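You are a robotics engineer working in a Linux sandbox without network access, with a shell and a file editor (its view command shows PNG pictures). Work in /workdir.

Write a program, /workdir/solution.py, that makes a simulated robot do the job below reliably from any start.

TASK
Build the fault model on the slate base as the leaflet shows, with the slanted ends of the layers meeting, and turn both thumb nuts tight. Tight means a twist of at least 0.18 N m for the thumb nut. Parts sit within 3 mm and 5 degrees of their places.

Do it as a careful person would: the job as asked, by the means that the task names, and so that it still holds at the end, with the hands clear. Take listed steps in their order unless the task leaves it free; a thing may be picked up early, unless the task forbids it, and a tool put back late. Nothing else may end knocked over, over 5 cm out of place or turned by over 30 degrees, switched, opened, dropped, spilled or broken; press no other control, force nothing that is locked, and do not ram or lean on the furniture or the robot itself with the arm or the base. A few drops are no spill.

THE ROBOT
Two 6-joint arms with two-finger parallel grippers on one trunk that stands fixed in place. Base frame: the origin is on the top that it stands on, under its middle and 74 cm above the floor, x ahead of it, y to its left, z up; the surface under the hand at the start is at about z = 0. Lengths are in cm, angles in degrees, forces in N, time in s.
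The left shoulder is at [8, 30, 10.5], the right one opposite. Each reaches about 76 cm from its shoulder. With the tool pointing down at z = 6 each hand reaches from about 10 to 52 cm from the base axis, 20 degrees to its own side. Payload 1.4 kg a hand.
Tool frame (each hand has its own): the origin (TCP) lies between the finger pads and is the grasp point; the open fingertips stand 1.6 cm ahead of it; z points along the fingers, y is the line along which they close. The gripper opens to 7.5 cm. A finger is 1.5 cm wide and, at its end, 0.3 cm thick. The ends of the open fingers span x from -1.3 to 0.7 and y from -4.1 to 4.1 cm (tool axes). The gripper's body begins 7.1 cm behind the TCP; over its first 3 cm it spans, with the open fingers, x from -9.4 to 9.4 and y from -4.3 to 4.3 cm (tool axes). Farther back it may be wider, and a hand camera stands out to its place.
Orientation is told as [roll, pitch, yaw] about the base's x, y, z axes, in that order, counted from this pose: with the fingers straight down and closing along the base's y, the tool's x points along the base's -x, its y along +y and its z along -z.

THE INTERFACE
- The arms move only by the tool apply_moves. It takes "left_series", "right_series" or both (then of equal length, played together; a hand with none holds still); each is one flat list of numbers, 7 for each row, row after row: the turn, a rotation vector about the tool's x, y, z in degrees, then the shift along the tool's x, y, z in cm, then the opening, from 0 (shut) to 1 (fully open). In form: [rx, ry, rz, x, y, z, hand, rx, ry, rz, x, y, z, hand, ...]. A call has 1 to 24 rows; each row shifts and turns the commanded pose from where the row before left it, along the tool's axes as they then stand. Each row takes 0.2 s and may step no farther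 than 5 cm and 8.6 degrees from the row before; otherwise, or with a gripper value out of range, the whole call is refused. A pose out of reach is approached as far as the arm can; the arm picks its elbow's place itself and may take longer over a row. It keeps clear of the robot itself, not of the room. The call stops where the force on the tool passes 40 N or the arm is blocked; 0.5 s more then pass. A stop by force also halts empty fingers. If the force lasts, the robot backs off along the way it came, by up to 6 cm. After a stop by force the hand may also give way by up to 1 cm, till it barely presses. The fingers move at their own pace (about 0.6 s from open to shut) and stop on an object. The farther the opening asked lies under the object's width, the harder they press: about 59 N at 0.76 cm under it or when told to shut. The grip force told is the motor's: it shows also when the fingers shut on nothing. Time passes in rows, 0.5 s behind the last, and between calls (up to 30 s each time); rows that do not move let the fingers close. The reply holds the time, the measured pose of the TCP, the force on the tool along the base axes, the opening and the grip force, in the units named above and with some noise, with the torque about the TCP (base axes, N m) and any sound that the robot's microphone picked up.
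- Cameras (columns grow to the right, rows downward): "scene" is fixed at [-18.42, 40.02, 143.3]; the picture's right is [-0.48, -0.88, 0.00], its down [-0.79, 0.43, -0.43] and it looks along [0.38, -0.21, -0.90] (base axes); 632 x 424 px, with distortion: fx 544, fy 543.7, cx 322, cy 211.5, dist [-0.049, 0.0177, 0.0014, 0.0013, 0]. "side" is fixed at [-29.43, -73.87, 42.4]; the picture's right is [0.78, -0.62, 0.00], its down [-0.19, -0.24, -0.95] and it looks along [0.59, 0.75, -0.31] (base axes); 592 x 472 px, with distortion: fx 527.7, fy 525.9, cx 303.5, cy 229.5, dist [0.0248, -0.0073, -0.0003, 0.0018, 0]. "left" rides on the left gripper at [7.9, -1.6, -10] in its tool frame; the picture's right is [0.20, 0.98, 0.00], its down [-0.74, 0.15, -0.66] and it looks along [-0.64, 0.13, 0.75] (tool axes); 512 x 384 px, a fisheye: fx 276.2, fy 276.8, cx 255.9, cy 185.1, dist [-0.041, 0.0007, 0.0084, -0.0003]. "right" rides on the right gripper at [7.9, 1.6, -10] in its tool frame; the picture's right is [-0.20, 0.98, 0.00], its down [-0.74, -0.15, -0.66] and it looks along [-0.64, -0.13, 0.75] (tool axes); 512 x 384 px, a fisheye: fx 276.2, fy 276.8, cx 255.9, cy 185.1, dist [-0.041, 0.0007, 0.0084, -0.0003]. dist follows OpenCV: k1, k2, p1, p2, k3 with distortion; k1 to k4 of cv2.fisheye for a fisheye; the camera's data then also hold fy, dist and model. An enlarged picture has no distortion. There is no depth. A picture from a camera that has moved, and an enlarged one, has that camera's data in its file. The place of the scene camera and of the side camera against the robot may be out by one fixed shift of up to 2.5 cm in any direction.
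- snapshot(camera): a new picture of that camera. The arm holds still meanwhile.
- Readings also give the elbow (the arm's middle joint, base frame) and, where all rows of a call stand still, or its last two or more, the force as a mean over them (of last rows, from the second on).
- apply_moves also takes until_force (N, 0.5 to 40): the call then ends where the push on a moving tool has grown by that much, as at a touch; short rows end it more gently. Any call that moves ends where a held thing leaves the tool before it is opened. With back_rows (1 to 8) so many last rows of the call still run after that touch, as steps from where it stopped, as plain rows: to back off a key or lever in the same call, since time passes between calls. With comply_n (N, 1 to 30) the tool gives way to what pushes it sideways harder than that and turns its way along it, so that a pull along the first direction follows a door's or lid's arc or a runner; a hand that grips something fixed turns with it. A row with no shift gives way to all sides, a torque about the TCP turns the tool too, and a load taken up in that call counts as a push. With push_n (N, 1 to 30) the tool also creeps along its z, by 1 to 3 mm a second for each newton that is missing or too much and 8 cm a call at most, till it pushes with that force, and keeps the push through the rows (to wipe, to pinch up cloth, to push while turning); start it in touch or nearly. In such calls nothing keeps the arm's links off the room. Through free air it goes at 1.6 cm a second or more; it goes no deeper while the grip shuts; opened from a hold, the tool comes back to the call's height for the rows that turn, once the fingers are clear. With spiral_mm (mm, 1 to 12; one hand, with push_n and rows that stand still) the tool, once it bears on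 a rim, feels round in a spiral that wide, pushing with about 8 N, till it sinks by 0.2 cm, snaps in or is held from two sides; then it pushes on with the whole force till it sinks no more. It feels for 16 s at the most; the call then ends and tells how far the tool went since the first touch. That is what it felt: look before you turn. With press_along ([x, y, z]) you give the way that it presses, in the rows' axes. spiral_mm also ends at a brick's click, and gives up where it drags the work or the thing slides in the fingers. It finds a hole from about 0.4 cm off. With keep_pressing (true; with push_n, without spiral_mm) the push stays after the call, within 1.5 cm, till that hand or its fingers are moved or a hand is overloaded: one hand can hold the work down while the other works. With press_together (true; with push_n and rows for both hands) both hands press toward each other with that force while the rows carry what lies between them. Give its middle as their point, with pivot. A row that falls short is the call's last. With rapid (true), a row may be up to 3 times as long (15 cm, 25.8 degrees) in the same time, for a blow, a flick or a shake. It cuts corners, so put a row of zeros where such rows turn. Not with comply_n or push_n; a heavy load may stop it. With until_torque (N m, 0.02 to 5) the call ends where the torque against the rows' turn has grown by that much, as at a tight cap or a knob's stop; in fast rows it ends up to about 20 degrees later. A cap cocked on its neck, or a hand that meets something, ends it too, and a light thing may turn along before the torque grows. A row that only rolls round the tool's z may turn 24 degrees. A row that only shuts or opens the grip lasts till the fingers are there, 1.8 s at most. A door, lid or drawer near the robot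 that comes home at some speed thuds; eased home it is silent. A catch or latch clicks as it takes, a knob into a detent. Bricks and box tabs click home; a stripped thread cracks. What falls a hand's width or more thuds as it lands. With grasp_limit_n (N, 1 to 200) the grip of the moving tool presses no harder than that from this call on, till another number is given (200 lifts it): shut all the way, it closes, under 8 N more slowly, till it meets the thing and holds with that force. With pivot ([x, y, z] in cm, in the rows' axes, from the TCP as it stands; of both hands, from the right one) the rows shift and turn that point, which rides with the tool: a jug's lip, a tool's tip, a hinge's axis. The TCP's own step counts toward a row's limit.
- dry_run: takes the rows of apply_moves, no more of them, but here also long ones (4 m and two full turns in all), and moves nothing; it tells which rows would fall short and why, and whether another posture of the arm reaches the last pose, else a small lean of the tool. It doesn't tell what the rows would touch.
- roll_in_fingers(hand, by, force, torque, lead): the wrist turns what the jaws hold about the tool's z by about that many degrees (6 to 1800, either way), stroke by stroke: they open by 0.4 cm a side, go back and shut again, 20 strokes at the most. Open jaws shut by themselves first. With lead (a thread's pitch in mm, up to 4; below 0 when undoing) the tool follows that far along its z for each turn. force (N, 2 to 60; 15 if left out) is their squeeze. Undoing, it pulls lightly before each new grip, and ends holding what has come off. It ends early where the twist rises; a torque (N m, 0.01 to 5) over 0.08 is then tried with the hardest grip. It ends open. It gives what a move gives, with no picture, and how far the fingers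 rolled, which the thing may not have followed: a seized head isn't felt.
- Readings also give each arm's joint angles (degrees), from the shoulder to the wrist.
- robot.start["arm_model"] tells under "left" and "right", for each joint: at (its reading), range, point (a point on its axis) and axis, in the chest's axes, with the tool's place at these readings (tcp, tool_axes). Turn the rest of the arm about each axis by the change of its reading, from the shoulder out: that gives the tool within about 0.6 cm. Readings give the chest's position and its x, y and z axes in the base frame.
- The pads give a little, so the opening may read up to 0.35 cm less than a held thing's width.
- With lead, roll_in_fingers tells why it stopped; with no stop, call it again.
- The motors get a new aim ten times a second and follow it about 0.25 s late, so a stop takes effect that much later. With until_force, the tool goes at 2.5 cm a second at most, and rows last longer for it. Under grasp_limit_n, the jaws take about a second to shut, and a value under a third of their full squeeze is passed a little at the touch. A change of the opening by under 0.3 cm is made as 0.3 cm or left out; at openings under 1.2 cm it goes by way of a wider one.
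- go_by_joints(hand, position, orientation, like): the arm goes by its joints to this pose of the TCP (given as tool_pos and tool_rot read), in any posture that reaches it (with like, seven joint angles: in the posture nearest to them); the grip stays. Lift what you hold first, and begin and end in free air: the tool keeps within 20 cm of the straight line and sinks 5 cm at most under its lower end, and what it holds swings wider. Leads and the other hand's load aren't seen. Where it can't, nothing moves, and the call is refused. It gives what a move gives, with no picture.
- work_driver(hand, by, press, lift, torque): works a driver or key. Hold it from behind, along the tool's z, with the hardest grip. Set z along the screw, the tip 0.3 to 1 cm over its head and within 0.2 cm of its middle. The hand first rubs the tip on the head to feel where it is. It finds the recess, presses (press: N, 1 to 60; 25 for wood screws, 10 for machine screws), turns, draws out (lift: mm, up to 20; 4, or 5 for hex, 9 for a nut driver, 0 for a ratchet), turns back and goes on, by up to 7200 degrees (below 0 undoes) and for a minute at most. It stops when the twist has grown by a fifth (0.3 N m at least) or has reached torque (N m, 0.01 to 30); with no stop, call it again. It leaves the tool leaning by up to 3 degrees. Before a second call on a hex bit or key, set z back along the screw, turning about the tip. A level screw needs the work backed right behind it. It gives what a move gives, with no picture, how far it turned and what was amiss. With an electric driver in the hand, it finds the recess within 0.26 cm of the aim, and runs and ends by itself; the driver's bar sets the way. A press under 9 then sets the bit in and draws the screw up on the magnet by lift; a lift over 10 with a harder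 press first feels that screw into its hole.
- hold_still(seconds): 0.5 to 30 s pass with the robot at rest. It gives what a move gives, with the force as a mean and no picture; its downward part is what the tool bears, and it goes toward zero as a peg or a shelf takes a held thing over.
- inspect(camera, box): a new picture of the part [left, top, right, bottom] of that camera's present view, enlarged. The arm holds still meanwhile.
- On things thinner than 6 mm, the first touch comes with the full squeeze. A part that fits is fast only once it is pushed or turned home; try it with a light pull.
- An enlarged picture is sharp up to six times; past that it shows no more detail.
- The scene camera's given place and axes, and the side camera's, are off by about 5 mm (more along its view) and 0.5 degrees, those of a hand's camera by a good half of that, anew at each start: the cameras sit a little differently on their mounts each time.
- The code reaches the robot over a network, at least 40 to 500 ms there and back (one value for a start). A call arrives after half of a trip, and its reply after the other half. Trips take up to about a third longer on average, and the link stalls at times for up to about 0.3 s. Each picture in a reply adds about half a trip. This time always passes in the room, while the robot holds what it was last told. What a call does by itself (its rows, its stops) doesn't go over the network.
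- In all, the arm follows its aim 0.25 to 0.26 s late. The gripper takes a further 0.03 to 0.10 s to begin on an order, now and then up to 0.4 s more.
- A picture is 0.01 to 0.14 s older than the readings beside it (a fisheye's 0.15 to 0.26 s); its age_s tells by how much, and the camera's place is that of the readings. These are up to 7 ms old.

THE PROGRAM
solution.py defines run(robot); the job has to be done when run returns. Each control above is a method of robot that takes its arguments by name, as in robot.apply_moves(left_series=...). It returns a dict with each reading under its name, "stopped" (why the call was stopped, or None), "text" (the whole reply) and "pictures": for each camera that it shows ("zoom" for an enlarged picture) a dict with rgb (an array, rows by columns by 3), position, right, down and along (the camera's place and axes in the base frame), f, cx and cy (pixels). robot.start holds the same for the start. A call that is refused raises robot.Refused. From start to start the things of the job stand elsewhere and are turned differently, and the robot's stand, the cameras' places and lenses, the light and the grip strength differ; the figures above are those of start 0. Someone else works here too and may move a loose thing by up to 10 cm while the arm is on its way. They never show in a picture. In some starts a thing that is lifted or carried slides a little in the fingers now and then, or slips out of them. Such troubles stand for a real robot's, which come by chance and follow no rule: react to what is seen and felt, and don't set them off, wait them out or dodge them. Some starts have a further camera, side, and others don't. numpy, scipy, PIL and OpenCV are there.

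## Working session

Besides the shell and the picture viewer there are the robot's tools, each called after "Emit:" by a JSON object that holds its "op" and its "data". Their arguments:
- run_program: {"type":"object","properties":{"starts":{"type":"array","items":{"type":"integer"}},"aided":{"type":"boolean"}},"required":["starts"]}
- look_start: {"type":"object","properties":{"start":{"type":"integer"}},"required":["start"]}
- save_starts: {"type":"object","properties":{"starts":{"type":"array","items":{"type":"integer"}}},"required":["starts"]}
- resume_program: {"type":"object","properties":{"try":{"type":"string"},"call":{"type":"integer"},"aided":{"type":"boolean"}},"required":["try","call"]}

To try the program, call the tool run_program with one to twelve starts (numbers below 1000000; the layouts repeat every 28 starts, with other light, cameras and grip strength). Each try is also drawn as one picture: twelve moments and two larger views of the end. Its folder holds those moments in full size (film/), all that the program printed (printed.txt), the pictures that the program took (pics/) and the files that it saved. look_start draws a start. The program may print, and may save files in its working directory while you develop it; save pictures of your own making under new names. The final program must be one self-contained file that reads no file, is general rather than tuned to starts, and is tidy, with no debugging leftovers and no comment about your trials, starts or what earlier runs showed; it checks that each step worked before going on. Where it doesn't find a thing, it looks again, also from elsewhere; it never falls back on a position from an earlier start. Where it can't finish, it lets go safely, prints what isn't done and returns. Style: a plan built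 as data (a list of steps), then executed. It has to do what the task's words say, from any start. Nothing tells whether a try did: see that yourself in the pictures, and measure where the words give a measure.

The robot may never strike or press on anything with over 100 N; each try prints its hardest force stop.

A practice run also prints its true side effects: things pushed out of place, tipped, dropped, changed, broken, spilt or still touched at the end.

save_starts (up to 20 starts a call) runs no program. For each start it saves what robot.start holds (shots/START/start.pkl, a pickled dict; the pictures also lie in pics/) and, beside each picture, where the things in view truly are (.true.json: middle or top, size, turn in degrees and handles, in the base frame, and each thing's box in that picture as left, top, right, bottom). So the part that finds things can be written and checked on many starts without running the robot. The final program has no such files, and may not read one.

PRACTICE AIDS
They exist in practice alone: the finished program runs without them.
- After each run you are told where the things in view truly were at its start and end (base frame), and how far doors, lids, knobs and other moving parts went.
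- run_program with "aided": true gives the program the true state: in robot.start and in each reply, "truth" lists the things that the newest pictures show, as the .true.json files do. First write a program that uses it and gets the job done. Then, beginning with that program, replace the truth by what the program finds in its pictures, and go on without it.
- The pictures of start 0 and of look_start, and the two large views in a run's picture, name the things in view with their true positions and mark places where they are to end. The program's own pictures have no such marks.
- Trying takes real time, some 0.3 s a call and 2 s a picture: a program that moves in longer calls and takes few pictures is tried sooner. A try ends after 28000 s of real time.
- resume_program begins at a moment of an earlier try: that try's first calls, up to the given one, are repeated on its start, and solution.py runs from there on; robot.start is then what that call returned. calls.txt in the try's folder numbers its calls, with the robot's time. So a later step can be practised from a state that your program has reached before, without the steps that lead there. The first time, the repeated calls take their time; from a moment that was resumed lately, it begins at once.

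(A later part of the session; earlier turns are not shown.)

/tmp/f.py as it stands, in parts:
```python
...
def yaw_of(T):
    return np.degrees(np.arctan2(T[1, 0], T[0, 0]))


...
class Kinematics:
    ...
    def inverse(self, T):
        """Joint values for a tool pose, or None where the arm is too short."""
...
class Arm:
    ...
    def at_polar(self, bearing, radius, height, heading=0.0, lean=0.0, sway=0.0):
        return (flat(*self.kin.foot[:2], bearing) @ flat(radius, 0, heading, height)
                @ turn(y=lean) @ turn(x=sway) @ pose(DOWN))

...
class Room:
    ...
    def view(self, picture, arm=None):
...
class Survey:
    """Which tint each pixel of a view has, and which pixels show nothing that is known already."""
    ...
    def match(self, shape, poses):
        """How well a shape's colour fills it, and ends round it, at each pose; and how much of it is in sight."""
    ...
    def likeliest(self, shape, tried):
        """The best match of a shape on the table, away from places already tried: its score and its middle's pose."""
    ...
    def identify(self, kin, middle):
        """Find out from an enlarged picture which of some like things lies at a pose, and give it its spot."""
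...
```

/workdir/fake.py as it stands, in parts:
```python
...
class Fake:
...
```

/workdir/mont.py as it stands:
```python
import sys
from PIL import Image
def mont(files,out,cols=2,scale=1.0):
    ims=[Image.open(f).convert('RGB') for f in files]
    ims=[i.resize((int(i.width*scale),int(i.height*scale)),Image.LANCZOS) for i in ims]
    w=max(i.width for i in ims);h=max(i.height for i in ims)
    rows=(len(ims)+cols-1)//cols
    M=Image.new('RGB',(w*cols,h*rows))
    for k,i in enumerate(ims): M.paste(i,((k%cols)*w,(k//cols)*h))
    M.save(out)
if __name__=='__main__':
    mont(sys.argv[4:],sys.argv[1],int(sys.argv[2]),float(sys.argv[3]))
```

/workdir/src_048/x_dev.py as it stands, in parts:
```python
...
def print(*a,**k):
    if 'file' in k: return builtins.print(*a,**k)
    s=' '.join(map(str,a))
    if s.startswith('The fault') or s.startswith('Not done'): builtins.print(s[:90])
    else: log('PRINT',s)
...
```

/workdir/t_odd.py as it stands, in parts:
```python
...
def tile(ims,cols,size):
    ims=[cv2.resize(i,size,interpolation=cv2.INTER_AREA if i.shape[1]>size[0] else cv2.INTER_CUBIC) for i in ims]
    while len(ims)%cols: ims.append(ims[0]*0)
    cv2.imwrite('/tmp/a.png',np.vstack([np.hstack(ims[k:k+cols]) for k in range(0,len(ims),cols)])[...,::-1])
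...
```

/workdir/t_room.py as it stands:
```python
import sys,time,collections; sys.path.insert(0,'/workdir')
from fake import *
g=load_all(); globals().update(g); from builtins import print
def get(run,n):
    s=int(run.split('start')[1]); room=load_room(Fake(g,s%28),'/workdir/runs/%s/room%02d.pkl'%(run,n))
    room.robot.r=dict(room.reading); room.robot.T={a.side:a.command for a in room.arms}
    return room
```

View /tmp/m.png

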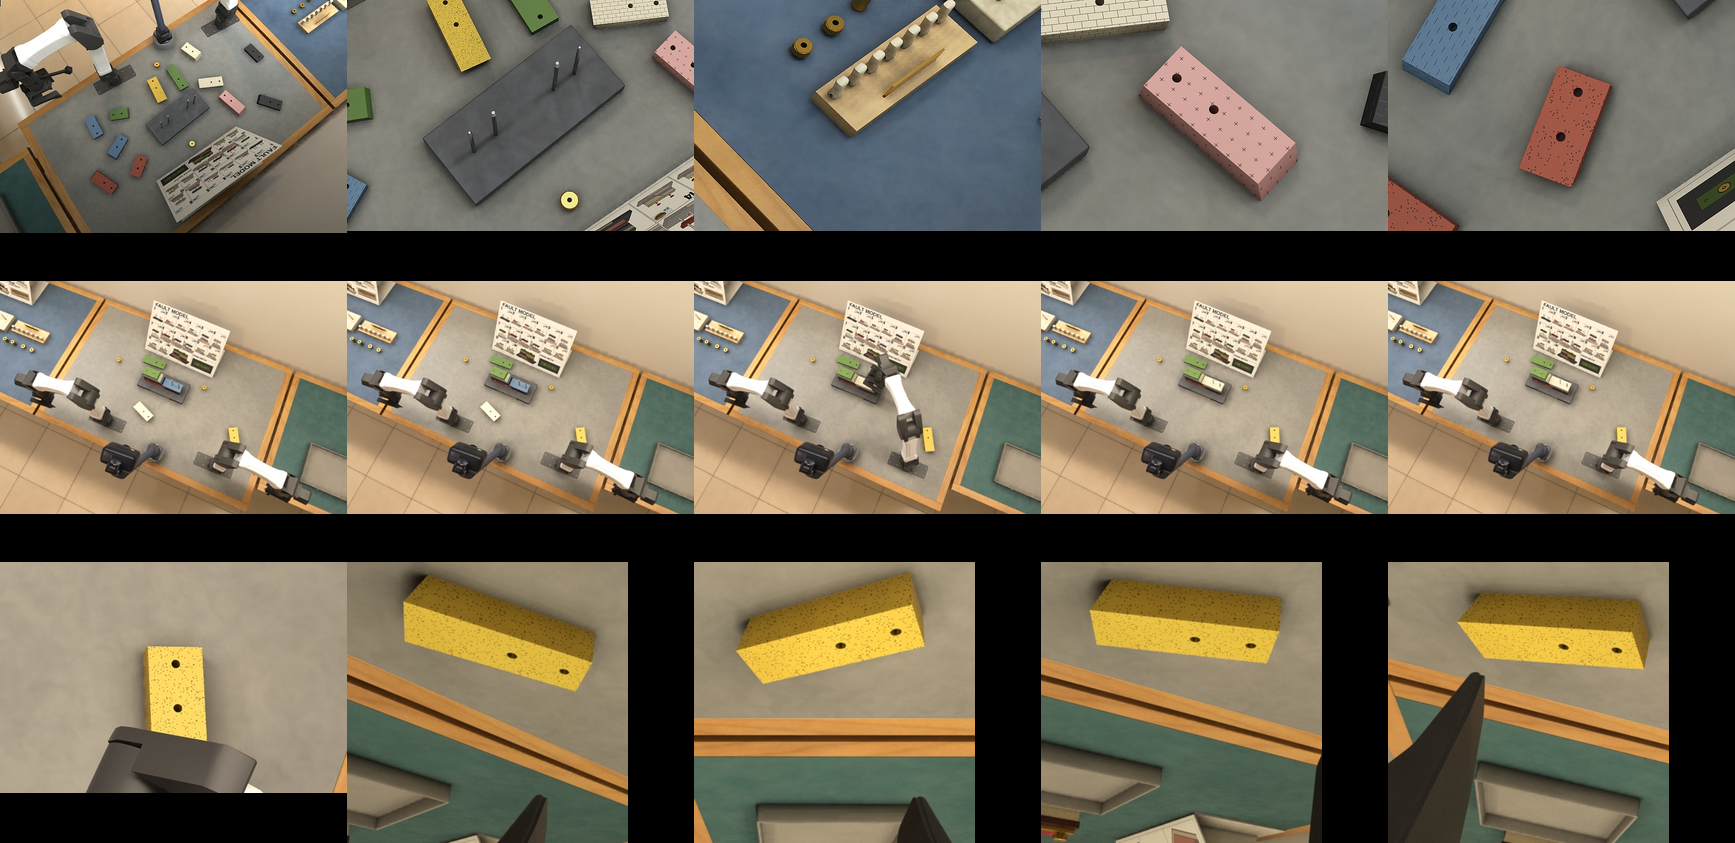

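```bash
cd /workdir && grep -h -A2 "candidate leaflet" runs/0*/log.txt | grep -v "^--" | paste - - - | awk '{$1=$1};1' | sed 's/candidate leaflet//; s/identify leaflet//' | sort -k1,1n | cut -c1-90 | awk 'NR<=22'; echo; grep -h "identify leaflet" runs/0*/log.txt | awk '{print $3}' | sort -n | head -20 | tr '\n' ' '; echo; grep -h "identify slate" runs/0*/log.txt | awk '{print $4}' | sort -n | head -20 | tr '\n' ' '; echo; cat t_first.py; cat fake.py; python3 mont.py /tmp/m.png 6 0.4 $(for d in runs/048_start* runs/042_start*; do ls $d/pics/*zoom.png 2>/dev/null | awk -F/ '{print $NF+0,$0}' | sort -n | sed -n 2p | cut -d' ' -f2; done)
```

```text
 0.5 [ 66. -16.] -88 fit 2 scene leaflet 0.88 184  0.88/0.428
 0.54 [ 66. -16.] -84 fit 2 scene leaflet 0.91 212  0.91/0.464
 0.55 [60. -7.] -80 fit 2 scene leaflet 0.92 162  0.92/0.469
 0.56 [ 63. -14.5] -84 fit 2 scene leaflet 0.78 210  0.78/0.334
 0.56 [61.5 15.5] -76 fit 2 scene leaflet 0.85 212  0.85/0.397
 0.57 [61.5 17. ] -96 fit 2 scene leaflet 0.85 248  0.85/0.403
 0.58 [ 66. -16.] -92 fit 2 scene leaflet 0.9 202  0.90/0.447
 0.62 [60. 33.5] -88 fit 2 scene leaflet 0.91 198  0.91/0.464
 0.62 [63. 20.] -88 fit 2 scene leaflet 0.87 250  0.87/0.421
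 0.62 [63. 6.5] -96 fit 2 scene leaflet 0.91 182  0.91/0.457
 0.62 [66. -2.5] -88 fit 2 scene leaflet 0.9 154  0.90/0.445
 0.63 [58.5 33.5] -80 fit 2 scene leaflet 0.75 230  0.75/0.303
 0.63 [61.5 -8.5] -96 fit 2 scene leaflet 0.91 208  0.91/0.456
 0.63 [61.5 8. ] -88 fit 2 scene leaflet 0.89 184  0.89/0.442
 0.64 [60. -5.5] -80 fit 2 scene leaflet 0.97 188  0.97/0.518
 0.64 [64.5 -2.5] -88 fit 2 scene leaflet 0.92 248  0.92/0.473
 0.64 [64.5 6.5] -96 fit 2 scene leaflet 0.88 164  0.88/0.430
 0.66 [ 64.5 -13. ] -84 fit 2 scene leaflet 0.91 168  0.91/0.464
 0.66 [63. 9.5] -84 fit 2 scene leaflet 0.91 156  0.91/0.458
 0.67 [ 63. -22.] -80 fit 2 scene leaflet 0.94 168  0.94/0.493
 0.67 [63. 11.] -92 fit 2 scene leaflet 0.97 178  0.97/0.522
 0.67 [64.5 12.5] -84 fit 2 scene leaflet 0.98 232  0.98/0.528

0.75/0.303 0.78/0.334 0.82/0.373 0.83/0.377 0.83/0.380 0.85/0.397 0.85/0.403 0.85/0.404 0.86/0.410 0.87/0.417 0.87/0.417 0.87/0.421 0.87/0.423 0.88/0.428 0.88/0.428 0.88/0.429 0.88/0.430 0.88/0.432 0.89/0.441 0.89/0.442 
0.23/-0.216 0.23/-0.220 0.24/-0.211 0.27/-0.177 0.31/-0.136 0.32/-0.133 0.37/-0.075 0.37/-0.076 0.37/-0.077 0.39/-0.057 0.39/-0.059 0.39/-0.061 0.39/-0.061 0.39/-0.063 0.40/-0.047 0.41/-0.044 0.44/-0.011 0.45/0.005 0.48/0.032 0.48/0.034 
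exec(open('/workdir/t_odd.py').read())
g['note_fit']=lambda *a:None
rng=np.random.default_rng(0); bad=0; tot=0; t0=time.time()
for d in sorted(glob.glob('/workdir/keep/0*')):
    run=os.path.basename(d); sv=dict(saved(run))
    for n,cam in ((1,'left'),(2,'right')):
        room=get(run,n); f=[p for p in pics(run,sv[n],sv[n+1]) if p[1]==cam][0]
        v=view_of(room,run,f[2],cam); e=room.estimate; idx=v.arm.model.index; v0=e.value.copy(); out=[]
        for k in range(5):
            e.value=v0.copy()
            if k: e.value[idx]+=0.6*rng.multivariate_normal(np.zeros(24),e.covariance[np.ix_(idx,idx)])
            out.append(room.fit(v,room.base,room.base.spot))
        best=max(out,key=lambda f:f.score); b=[np.linalg.norm(f.T[:3,3]-best.T[:3,3])>0.5 for f in out]; bad+=sum(b); tot+=len(b)
        if any(b) or best.score<0.75: print(run,cam,' '.join('%.2f%s'%(f.score,'*' if x else '') for f,x in zip(out,b)),best.count)
print(bad,tot,time.time()-t0)
"""A kinematic stand-in for the robot, for checking planning offline (no pictures)."""
from dev import *
def load_all():
    os.makedirs('/tmp/w',exist_ok=True); os.chdir('/tmp/w')
    return load_src(*[os.path.basename(f) for f in sorted(glob.glob('/workdir/src/[a-w]_*.py'))],'x_dev.py')
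class Fake:
    def __init__(s,g,n):
        s.g=g; s.start=pickle.load(open(f'/workdir/shots/{n}/start.pkl','rb')); s.r=dict(s.start); s.rows=0
        s.T={k:g['tool_pose'](s.start,k) for k in('left','right')}
    def apply_moves(s,**kw):
        g=s.g
        for side in s.T:
            if side+'_series' in kw:
                for row in np.reshape(kw[side+'_series'],(-1,7)):
                    assert np.linalg.norm(row[:3])<=8.6 and np.linalg.norm(row[3:6])<=5
                    s.T[side]=s.T[side]@g['nudge'](row[:6]); s.rows+=1
                s.r=dict(s.r); s.r[side+'_tool_pos']=s.T[side][:3,3]; s.r[side+'_opening']=max(row[6]*7.5,s.r.get('stop_at',0))
                s.r[side+'_tool_rot']=g['Rotation'].from_matrix(s.T[side][:3,:3]@g['DOWN']).as_euler('xyz',degrees=True)
        s.r['text']=''; return s.r
    def hold_still(s,**kw): return s.r
    def dry_run(s,**kw):
        g=s.g; s.dry=getattr(s,'dry',0)+1
        (k,v),=kw.items(); T=s.T[k[:-7]]
        for row in np.reshape(v,(-1,7)): T=T@g['nudge'](row[:6])
        d=g['clearance'](g['moved'](T,g['hand_balls'](7.5)),[(b,np.eye(4)) for b in g['guarded_bodies']([(6,30,0),(6,-30,0)])]).min()
        return {'text':'no clear posture' if d<0 else 'ok'}
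    Refused=KeyError
    def go_by_joints(s,**kw): s.r=dict(s.r); s.r['text']=''; s.r['stopped']=None; return s.r
```

View /tmp/m.png

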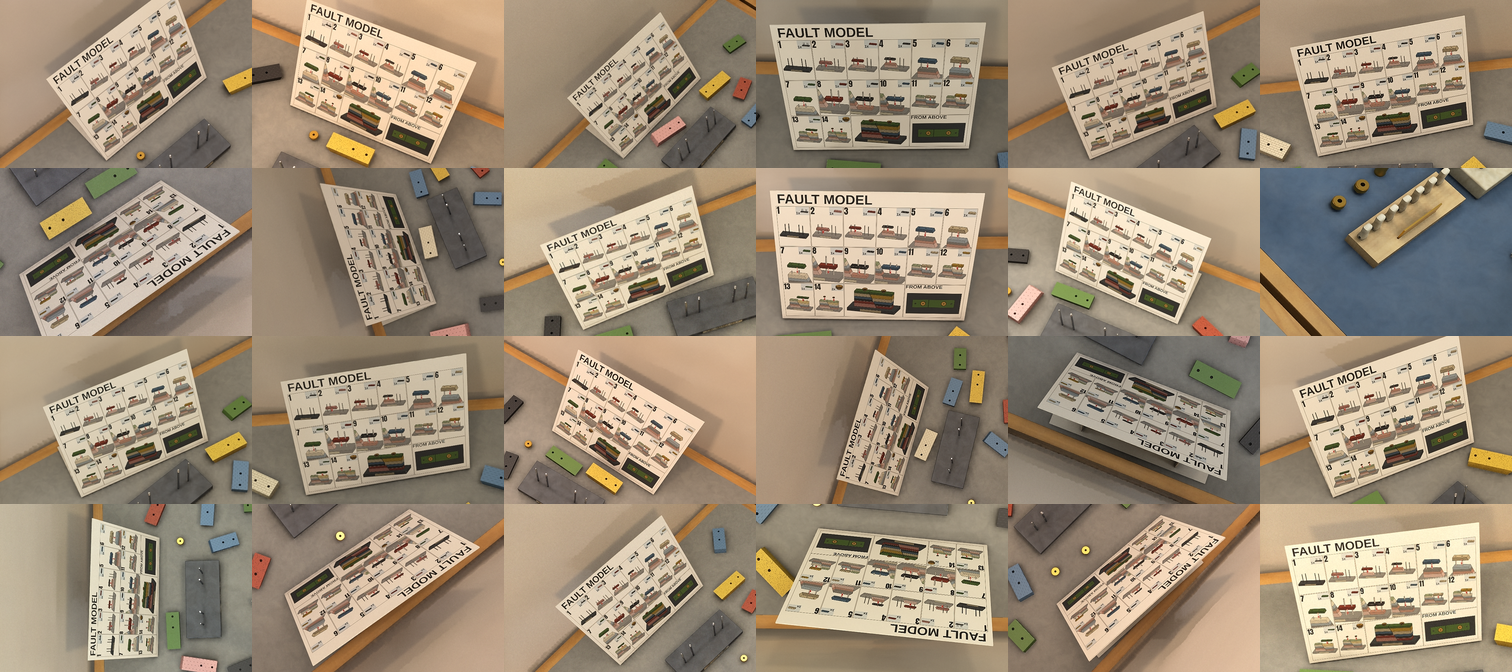

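```bash
cd /workdir && cat dev.py | head -30; cat > t_leaf.py <<'EOF'
import sys,glob,os,json; sys.path.insert(0,'/workdir')
from t_room import *
from PIL import Image
def pic(f):
    d=json.load(open(f[:-4]+'.json')); d['rgb']=np.array(Image.open(f).convert('RGB')); return d
def first(run,kind): return sorted((f for f in glob.glob('/workdir/runs/%s/pics/*_%s.png'%(run,kind)) if not os.path.basename(f).startswith('000')),key=lambda f:int(os.path.basename(f).split('_')[0]))
def setup(run):
    s=int(run.split('start')[1]); room=Room(Fake(g,s%28))
    for arm in room.arms: arm.q=arm.kin.inverse(arm.at_polar(95*arm.outward,24,14,0,-8))
    return room,Survey(room,room.view(pic(first(run,'scene')[0])))
if __name__=='__main__':
  for run in sys.argv[1:]:
    run=os.path.basename(run)
    if not first(run,'scene'): continue
    room,S=setup(run); tried=[]; out=[]
    for k in range(3):
        sc,T=S.likeliest(room.leaflet.shape,tried)
        if T is None: break
        tried.append(T); m=S.match(room.leaflet.shape,T[None]); out.append('%.2f vis %.2f %s %d'%(sc,m[1][0],T[:2,3],yaw_of(T)))
    print(run,' | '.join(out),flush=True)
EOF
ls -d runs/04[2568]_* | xargs -P 6 -n 4 timeout 550 python3 t_leaf.py | sort -k2,2n
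```

```text
import sys,json,glob,pickle,os
import numpy as np, cv2
from PIL import Image
np.set_printoptions(precision=2,suppress=True,linewidth=170)
def load_src(*files):
    g={}
    for f in files:
        exec(compile(open('/workdir/src/'+f).read(),f,'exec'),g)
    return g
def pic(path):
    path=path.replace('.png','').replace('.json','')
    p=json.load(open(path+'.json')); p['rgb']=np.array(Image.open(path+'.png').convert('RGB'))
    return p
def last(): return sorted(glob.glob('/workdir/runs/*'))[-1]
def crop(path,box,scale,out):
    im=Image.open(path).crop(box); im.resize((im.width*scale,im.height*scale),Image.BICUBIC).save(out)
def tile(ims,out,cols=2):
    w=max(i.shape[1] for i in ims);h=max(i.shape[0] for i in ims)
    M=np.zeros((h*((len(ims)+cols-1)//cols),w*cols,3),np.uint8)
    for k,i in enumerate(ims): M[(k//cols)*h:(k//cols)*h+i.shape[0],(k%cols)*w:(k%cols)*w+i.shape[1]]=i
    Image.fromarray(M).save(out)
def draw(view,fits,scale=1):
    im=cv2.resize(view.rgb,None,fx=scale,fy=scale,interpolation=cv2.INTER_CUBIC)
    for f in fits:
        if not f.count: continue
        px=view.pixels(f.marks[:,:3]@f.T[:3,:3].T+f.T[:3,3])
        for p,s in zip(px,f.found):
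            cv2.circle(im,tuple(int(round(v*16)) for v in ((p+0.5)*scale-0.5)),16,(0,255,0) if s>0.4 else (255,0,0),-1,cv2.LINE_AA,4)
    return im
def truth_parts(g,things):
048_start259 0.43 vis 0.41 [33. 83.] -84 | 0.40 vis 0.53 [16.5 11. ] -112 | 0.38 vis 0.43 [  1.5 -52. ] -68
048_start254 0.54 vis 0.94 [ 63.  -17.5] -84 | 0.46 vis 0.53 [ 76.5 -23.5] -116 | 0.46 vis 0.68 [ 64.5 -37. ] -88
042_start200 0.55 vis 1.00 [57. 32.] -92 | 0.41 vis 1.00 [55.5 39.5] -84 | 0.36 vis 1.00 [64.5 30.5] -92
042_start203 0.56 vis 1.00 [ 66. -16.] -88 | 0.49 vis 0.88 [ 73.5 -17.5] -88 | 0.40 vis 0.59 [  7.5 -13. ] -119
048_start249 0.62 vis 1.00 [61.5 -2.5] -80 | 0.45 vis 0.88 [69. -4.] -88 | 0.45 vis 0.91 [60. 11.] -80
042_start202 0.63 vis 1.00 [61.5  6.5] -88 | 0.44 vis 1.00 [63. 14.] -96 | 0.44 vis 1.00 [61.5 -5.5] -92
046_start222 0.63 vis 1.00 [61.5 -8.5] -96 | 0.47 vis 1.00 [ 60. -16.] -96 | 0.43 vis 0.74 [ 75.  -11.5] -92
048_start255 0.63 vis 1.00 [61.5  6.5] -88 | 0.40 vis 1.00 [72.   6.5] -92 | 0.40 vis 1.00 [61.5 -2.5] -88
045_start215 0.64 vis 1.00 [64.5 -2.5] -88 | 0.49 vis 0.62 [73.5 -7. ] -92 | 0.46 vis 0.65 [72.  2.] -96
042_start206 0.65 vis 1.00 [ 63.  -20.5] -92 | 0.44 vis 0.53 [ 18. -19.] -100 | 0.39 vis 1.00 [ 70.5 -17.5] -64
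042_start198 0.66 vis 1.00 [ 63.  -17.5] -88 | 0.49 vis 0.47 [16.5 78.5] -80 | 0.44 vis 0.62 [18.  66.5] -84
046_start231 0.66 vis 1.00 [ 64.5 -13. ] -84 | 0.48 vis 0.54 [18.  84.5] -84 | 0.47 vis 1.00 [ 66.  -20.5] -88
045_start208 0.67 vis 0.74 [67.5 11. ] -84 | 0.46 vis 0.65 [69. -1.] -80 | 0.44 vis 0.88 [66.  24.5] -84
045_start212 0.67 vis 1.00 [63. 11.] -92 | 0.41 vis 1.00 [61.5  2. ] -96 | 0.36 vis 1.00 [55.5 12.5] -119
048_start258 0.67 vis 1.00 [61.5  8. ] -96 | 0.37 vis 1.00 [69.   9.5] -84 | 0.37 vis 1.00 [60.  -5.5] -96
046_start227 0.68 vis 0.79 [63.   6.5] -88 | 0.50 vis 0.59 [70.5  9.5] -80 | 0.49 vis 1.00 [66. 32.] -104
048_start256 0.68 vis 1.00 [60.  30.5] -84 | 0.45 vis 1.00 [58.5 45.5] -88 | 0.44 vis 1.00 [60.  21.5] -88
046_start226 0.69 vis 1.00 [ 63.  -17.5] -88 | 0.54 vis 0.65 [ 75.  -11.5] -84 | 0.42 vis 0.76 [ 70.5 -19. ] -119
042_start205 0.70 vis 1.00 [61.5 15.5] -100 | 0.41 vis 1.00 [72. 17.] -100 | 0.41 vis 1.00 [60.  8.] -104
042_start207 0.70 vis 1.00 [61.5 11. ] -88 | 0.46 vis 1.00 [60.  18.5] -88 | 0.43 vis 1.00 [61.5  2. ] -88
048_start250 0.71 vis 1.00 [63.  -8.5] -96 | 0.46 vis 1.00 [ 61.5 -16. ] -96 | 0.42 vis 1.00 [ 76.5 -17.5] -96
048_start257 0.71 vis 1.00 [66. 14.] -100 | 0.47 vis 1.00 [67.5 26. ] -100 | 0.45 vis 1.00 [63.   0.5] -100
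046_start220 0.72 vis 0.97 [64.5 -1. ] -96 | 0.47 vis 0.88 [ 63.  -11.5] -96 | 0.42 vis 0.53 [ 76.5 -22. ] -64
042_start197 0.73 vis 1.00 [ 66. -22.] -80 | 0.45 vis 1.00 [ 63. -10.] -80 | 0.42 vis 1.00 [ 67.5 -35.5] -84
042_start199 0.73 vis 1.00 [63.   6.5] -92 | 0.47 vis 1.00 [63.  18.5] -92 | 0.42 vis 1.00 [55.5  9.5] -92
045_start209 0.73 vis 1.00 [66.  -2.5] -88 | 0.48 vis 1.00 [ 66.  -11.5] -88 | 0.43 vis 1.00 [64.5  5. ] -84
045_start219 0.73 vis 1.00 [61.5 11. ] -88 | 0.45 vis 0.97 [63.  -8.5] -88 | 0.41 vis 1.00 [61.5 -1. ] -92
045_start214 0.74 vis 1.00 [ 57.  -14.5] -88 | 0.45 vis 1.00 [ 57. -28.] -92 | 0.44 vis 1.00 [57.   0.5] -88
045_start217 0.74 vis 1.00 [63.  -8.5] -84 | 0.49 vis 1.00 [61.5 -1. ] -84 | 0.41 vis 1.00 [ 64.5 -20.5] -84
046_start221 0.75 vis 1.00 [61.5 -7. ] -84 | 0.65 vis 0.59 [73.5 -7. ] -96 | 0.45 vis 1.00 [60.   0.5] -84
048_start251 0.75 vis 1.00 [64.5 23. ] -92 | 0.47 vis 1.00 [64.5 35. ] -92 | 0.46 vis 0.65 [76.5 27.5] -80
045_start218 0.76 vis 1.00 [66. -4.] -92 | 0.44 vis 0.65 [73.5 -7. ] -80 | 0.39 vis 0.62 [ 75.  -14.5] -100
045_start211 0.77 vis 1.00 [63.  8.] -88 | 0.52 vis 0.65 [72.  5.] -76 | 0.50 vis 0.88 [63.  21.5] -88
048_start253 0.78 vis 1.00 [ 64.5 -19. ] -80 | 0.45 vis 1.00 [ 66. -28.] -84 | 0.43 vis 1.00 [63.  -5.5] -84
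045_start216 0.79 vis 1.00 [64.5  9.5] -92 | 0.47 vis 1.00 [64.5 -1. ] -92 | 0.42 vis 1.00 [64.5 23. ] -92
046_start235 0.79 vis 1.00 [60.   9.5] -88 | 0.49 vis 0.88 [61.5 -1. ] -84 | 0.48 vis 0.62 [73.5  6.5] -104
045_start213 0.80 vis 1.00 [61.5 11. ] -96 | 0.49 vis 1.00 [63.  18.5] -96 | 0.46 vis 1.00 [61.5  0.5] -92
048_start252 0.80 vis 1.00 [63.   6.5] -96 | 0.44 vis 1.00 [64.5 21.5] -96 | 0.39 vis 1.00 [61.5 -7. ] -96
042_start201 0.81 vis 1.00 [67.5 14. ] -100 | 0.52 vis 0.88 [66.   3.5] -96 | 0.49 vis 1.00 [69.  21.5] -100
045_start210 0.82 vis 1.00 [63.  15.5] -80 | 0.55 vis 0.62 [76.5 21.5] -80 | 0.53 vis 1.00 [61.5 23. ] -80
042_start196 0.83 vis 1.00 [63.  8.] -96 | 0.45 vis 1.00 [61.5 -5.5] -96 | 0.42 vis 1.00 [64.5 21.5] -96
046_start223 0.83 vis 1.00 [61.5 23. ] -92 | 0.49 vis 0.68 [75.  21.5] -96 | 0.45 vis 1.00 [61.5 38. ] -92
042_start204 0.85 vis 1.00 [64.5 21.5] -96 | 0.48 vis 1.00 [63.  8.] -96 | 0.47 vis 1.00 [66. 29.] -100
048_start248 0.86 vis 0.97 [64.5 -1. ] -96 | 0.50 vis 0.82 [ 63.  -11.5] -100 | 0.45 vis 0.62 [ 63.  -26.5] -92
```

```bash
cd /workdir && cat > /tmp/t3.py <<'EOF'
import sys; sys.path.insert(0,'/workdir')
from t_leaf import *
room,S=setup('048_start259')
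sc,T=S.likeliest(room.leaflet.shape,[])
room.zoom=lambda *a:room.view(pic(first('048_start259','zoom')[1]))
S.identify([room.leaflet],T); print(open('/tmp/w/log.txt').read(), room.leaflet.spot and room.leaflet.T[:2,3])
ims=[]
for run in ['048_start259','048_start254','042_start200','048_start255','048_start258','042_start202']:
    room,S=setup(run); v=S.view
    light=np.log(cv2.GaussianBlur(v.levels,(0,0),0.7)+10).mean(2)
    ink=cv2.morphologyEx(light,cv2.MORPH_BLACKHAT,np.ones((5,5),np.uint8))>0.06
    d=np.clip(cv2.GaussianBlur(np.float32(ink),(0,0),3)/0.3,0,1)
    ims+=[cv2.resize(x,None,fx=0.6,fy=0.6) for x in (v.rgb,np.dstack([np.uint8(d*255)]*3))]
tile(ims,'/tmp/m.png',4)
EOF
python3 /tmp/t3.py; ls shots | wc -l; ls keep; cat t_find.py
```

```text
      fit 1 scene leaflet 0.65 98
    identify leaflet 0.65/0.202
 [31.09 87.77]
29
029_start100
029_start101
029_start102
029_start103
029_start104
029_start106
029_start107
029_start110
029_start96
029_start97
029_start98
029_start99
030_start108
030_start111
030_start113
030_start115
030_start116
030_start118
030_start120
030_start131
032_start108
033_start115
034_start120
035_start131
037_start116
042_197
solution_048.py
import sys,time; sys.path.insert(0,'/workdir')
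from fake import *
g=load_all(); globals().update(g); from builtins import print
S=[int(a) for a in sys.argv[1:]] or [28, 31, 32, 33, 37, 41, 49, 52, 34, 35, 38, 40]
class R:
    def __init__(s,D): s.start=D['start']; s.D=D; s.n=0
    def inspect(s,camera,box):
        s.n+=1
        v=View(s.scene); c=v.rays([((box[0]+box[2])/2,(box[1]+box[3])/2)])[0]@v.T[:3,:3].T
        best=max(s.D['views'][0]['zooms'],key=lambda e:View(e[1]).rays([(316,210)])[0]@View(e[1]).T[:3,:3].T@c)[1]
        vz=View(best); px=vz.project(v.T[:3,3]+100*c)
        ok=abs(px[0]-316)<150 and abs(px[1]-210)<80 and s.scene is s.D['views'][0]['scene']
        return {'pictures':{'zoom':best if ok else s.scene}}
for s in S:
    D=pickle.load(open(f'/workdir/runs/019_start{s}/data.pkl','rb')); robot=R(D); room=Room(robot); log('=====',s); t0=time.time()
    for k,V in enumerate(D['views']):
        room.reading=V['reading']; [a.update() for a in room.arms]; robot.scene=V['scene']
        Survey(room,room.view(V['scene'])).run()
        if k==0: m0=[t.name for t in room.missing()]
        if not room.missing(): break
    ref=Room(robot); T=truth(s%28); from_truth(ref,[t for t in T if t['name']!='thumb nut' or (abs(t['centre'][1])<75 and 0<t['centre'][0]<70 and t['centre'][2]<1)])
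    errs=[]
    for a,b in zip(room.things,ref.things):
        if a.placed and b.placed:
            if a in room.nuts: errs.append((a.name,min(np.linalg.norm(a.centre-n.centre) for n in ref.nuts if n.placed),0))
            else: errs.append((a.name,np.linalg.norm(a.centre-b.centre),abs(wrap(2*(yaw_of(a.T)-yaw_of(b.T)))/2 if a is room.base else wrap(yaw_of(a.T)-yaw_of(b.T)))))
    print(s,'t %.1f zooms %d'%(time.time()-t0,robot.n),m0,[t.name for t in room.missing()],'median %.1f'%np.median([e[1] for e in errs]),[(n,round(d,1),round(a)) for n,d,a in errs if d>3 or a>3 or n=='leaflet'],flush=True)
```

View /tmp/m.png

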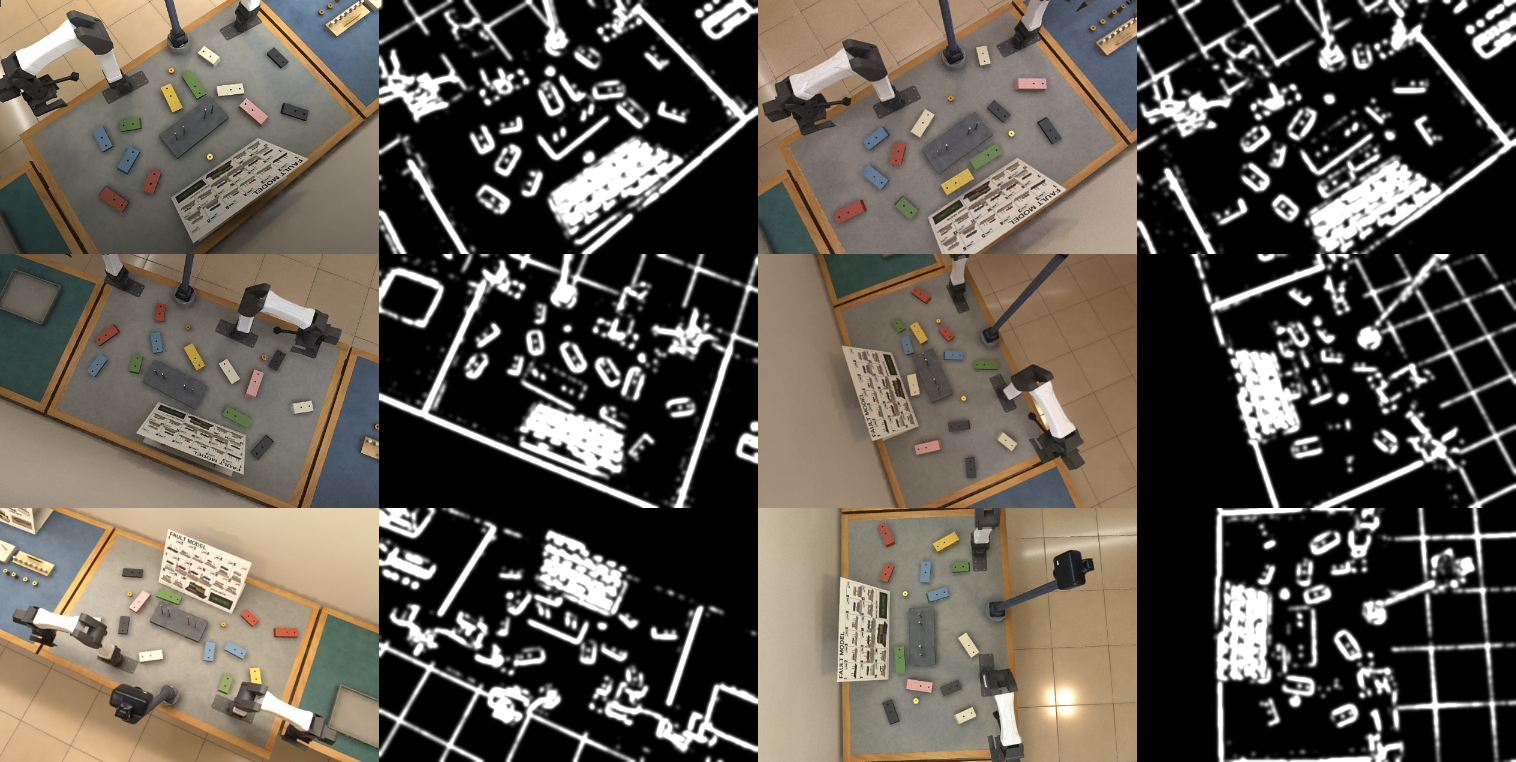

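```bash
cd /workdir && ls && wc -l src/*.py && diff -r src src_048; md5sum solution.py keep/solution_048.py
```

```text
__pycache__
ba.py
build.sh
col.py
cp.py
dev.py
ed.py
fake.py
final.py
guard.pkl
guard3.pkl
keep
lg.sh
log.txt
mont.py
pic_of.py
pics
plan_test.py
runs
shots
solution.py
src
src_024
src_029
src_030
src_041
src_042
src_045
src_048
start0
stats.py
summ.sh
t_cal.py
t_fail.py
t_find.py
t_first.py
t_guard.py
t_guard2.py
t_guard3.py
t_guard4.py
t_leaf.py
t_mk.py
t_odd.py
t_over.py
t_room.py
tab.py
tl.py
   162 src/a_geom.py
    60 src/b_cam.py
   304 src/c_shapes.py
   228 src/d_fit.py
    88 src/e_room.py
   191 src/f_calib.py
   336 src/g_arm.py
   216 src/h_room.py
   355 src/i_afind.py
    82 src/i_calibrate.py
   341 src/j_skills.py
   126 src/k_layers.py
   157 src/l_nuts.py
   109 src/m_plan.py
    40 src/x_base.py
    27 src/x_col.py
    91 src/x_dev.py
    30 src/x_drop.py
    31 src/x_exp1.py
    32 src/x_exp10.py
    36 src/x_exp11.py
    38 src/x_exp12.py
    15 src/x_exp13.py
    22 src/x_exp14.py
    28 src/x_exp2.py
    38 src/x_exp3.py
    52 src/x_exp4.py
    21 src/x_exp5.py
    25 src/x_exp6.py
    45 src/x_exp7.py
    27 src/x_exp8.py
    15 src/x_exp9.py
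    12 src/x_go.py
    22 src/x_res.py
  3402 total
diff -r src/j_skills.py src_048/j_skills.py
240c240
<     """Slide a thing to where a hand can take it; whether there was a way to. The jaws shut away from the rods."""
---
>     """Slide a thing to where a hand can take it; whether there was a way to."""
244d243
<         park(arm)
8ab93a6a0a8f6b91e96918488d9a022b  solution.py
8ab93a6a0a8f6b91e96918488d9a022b  keep/solution_048.py
```

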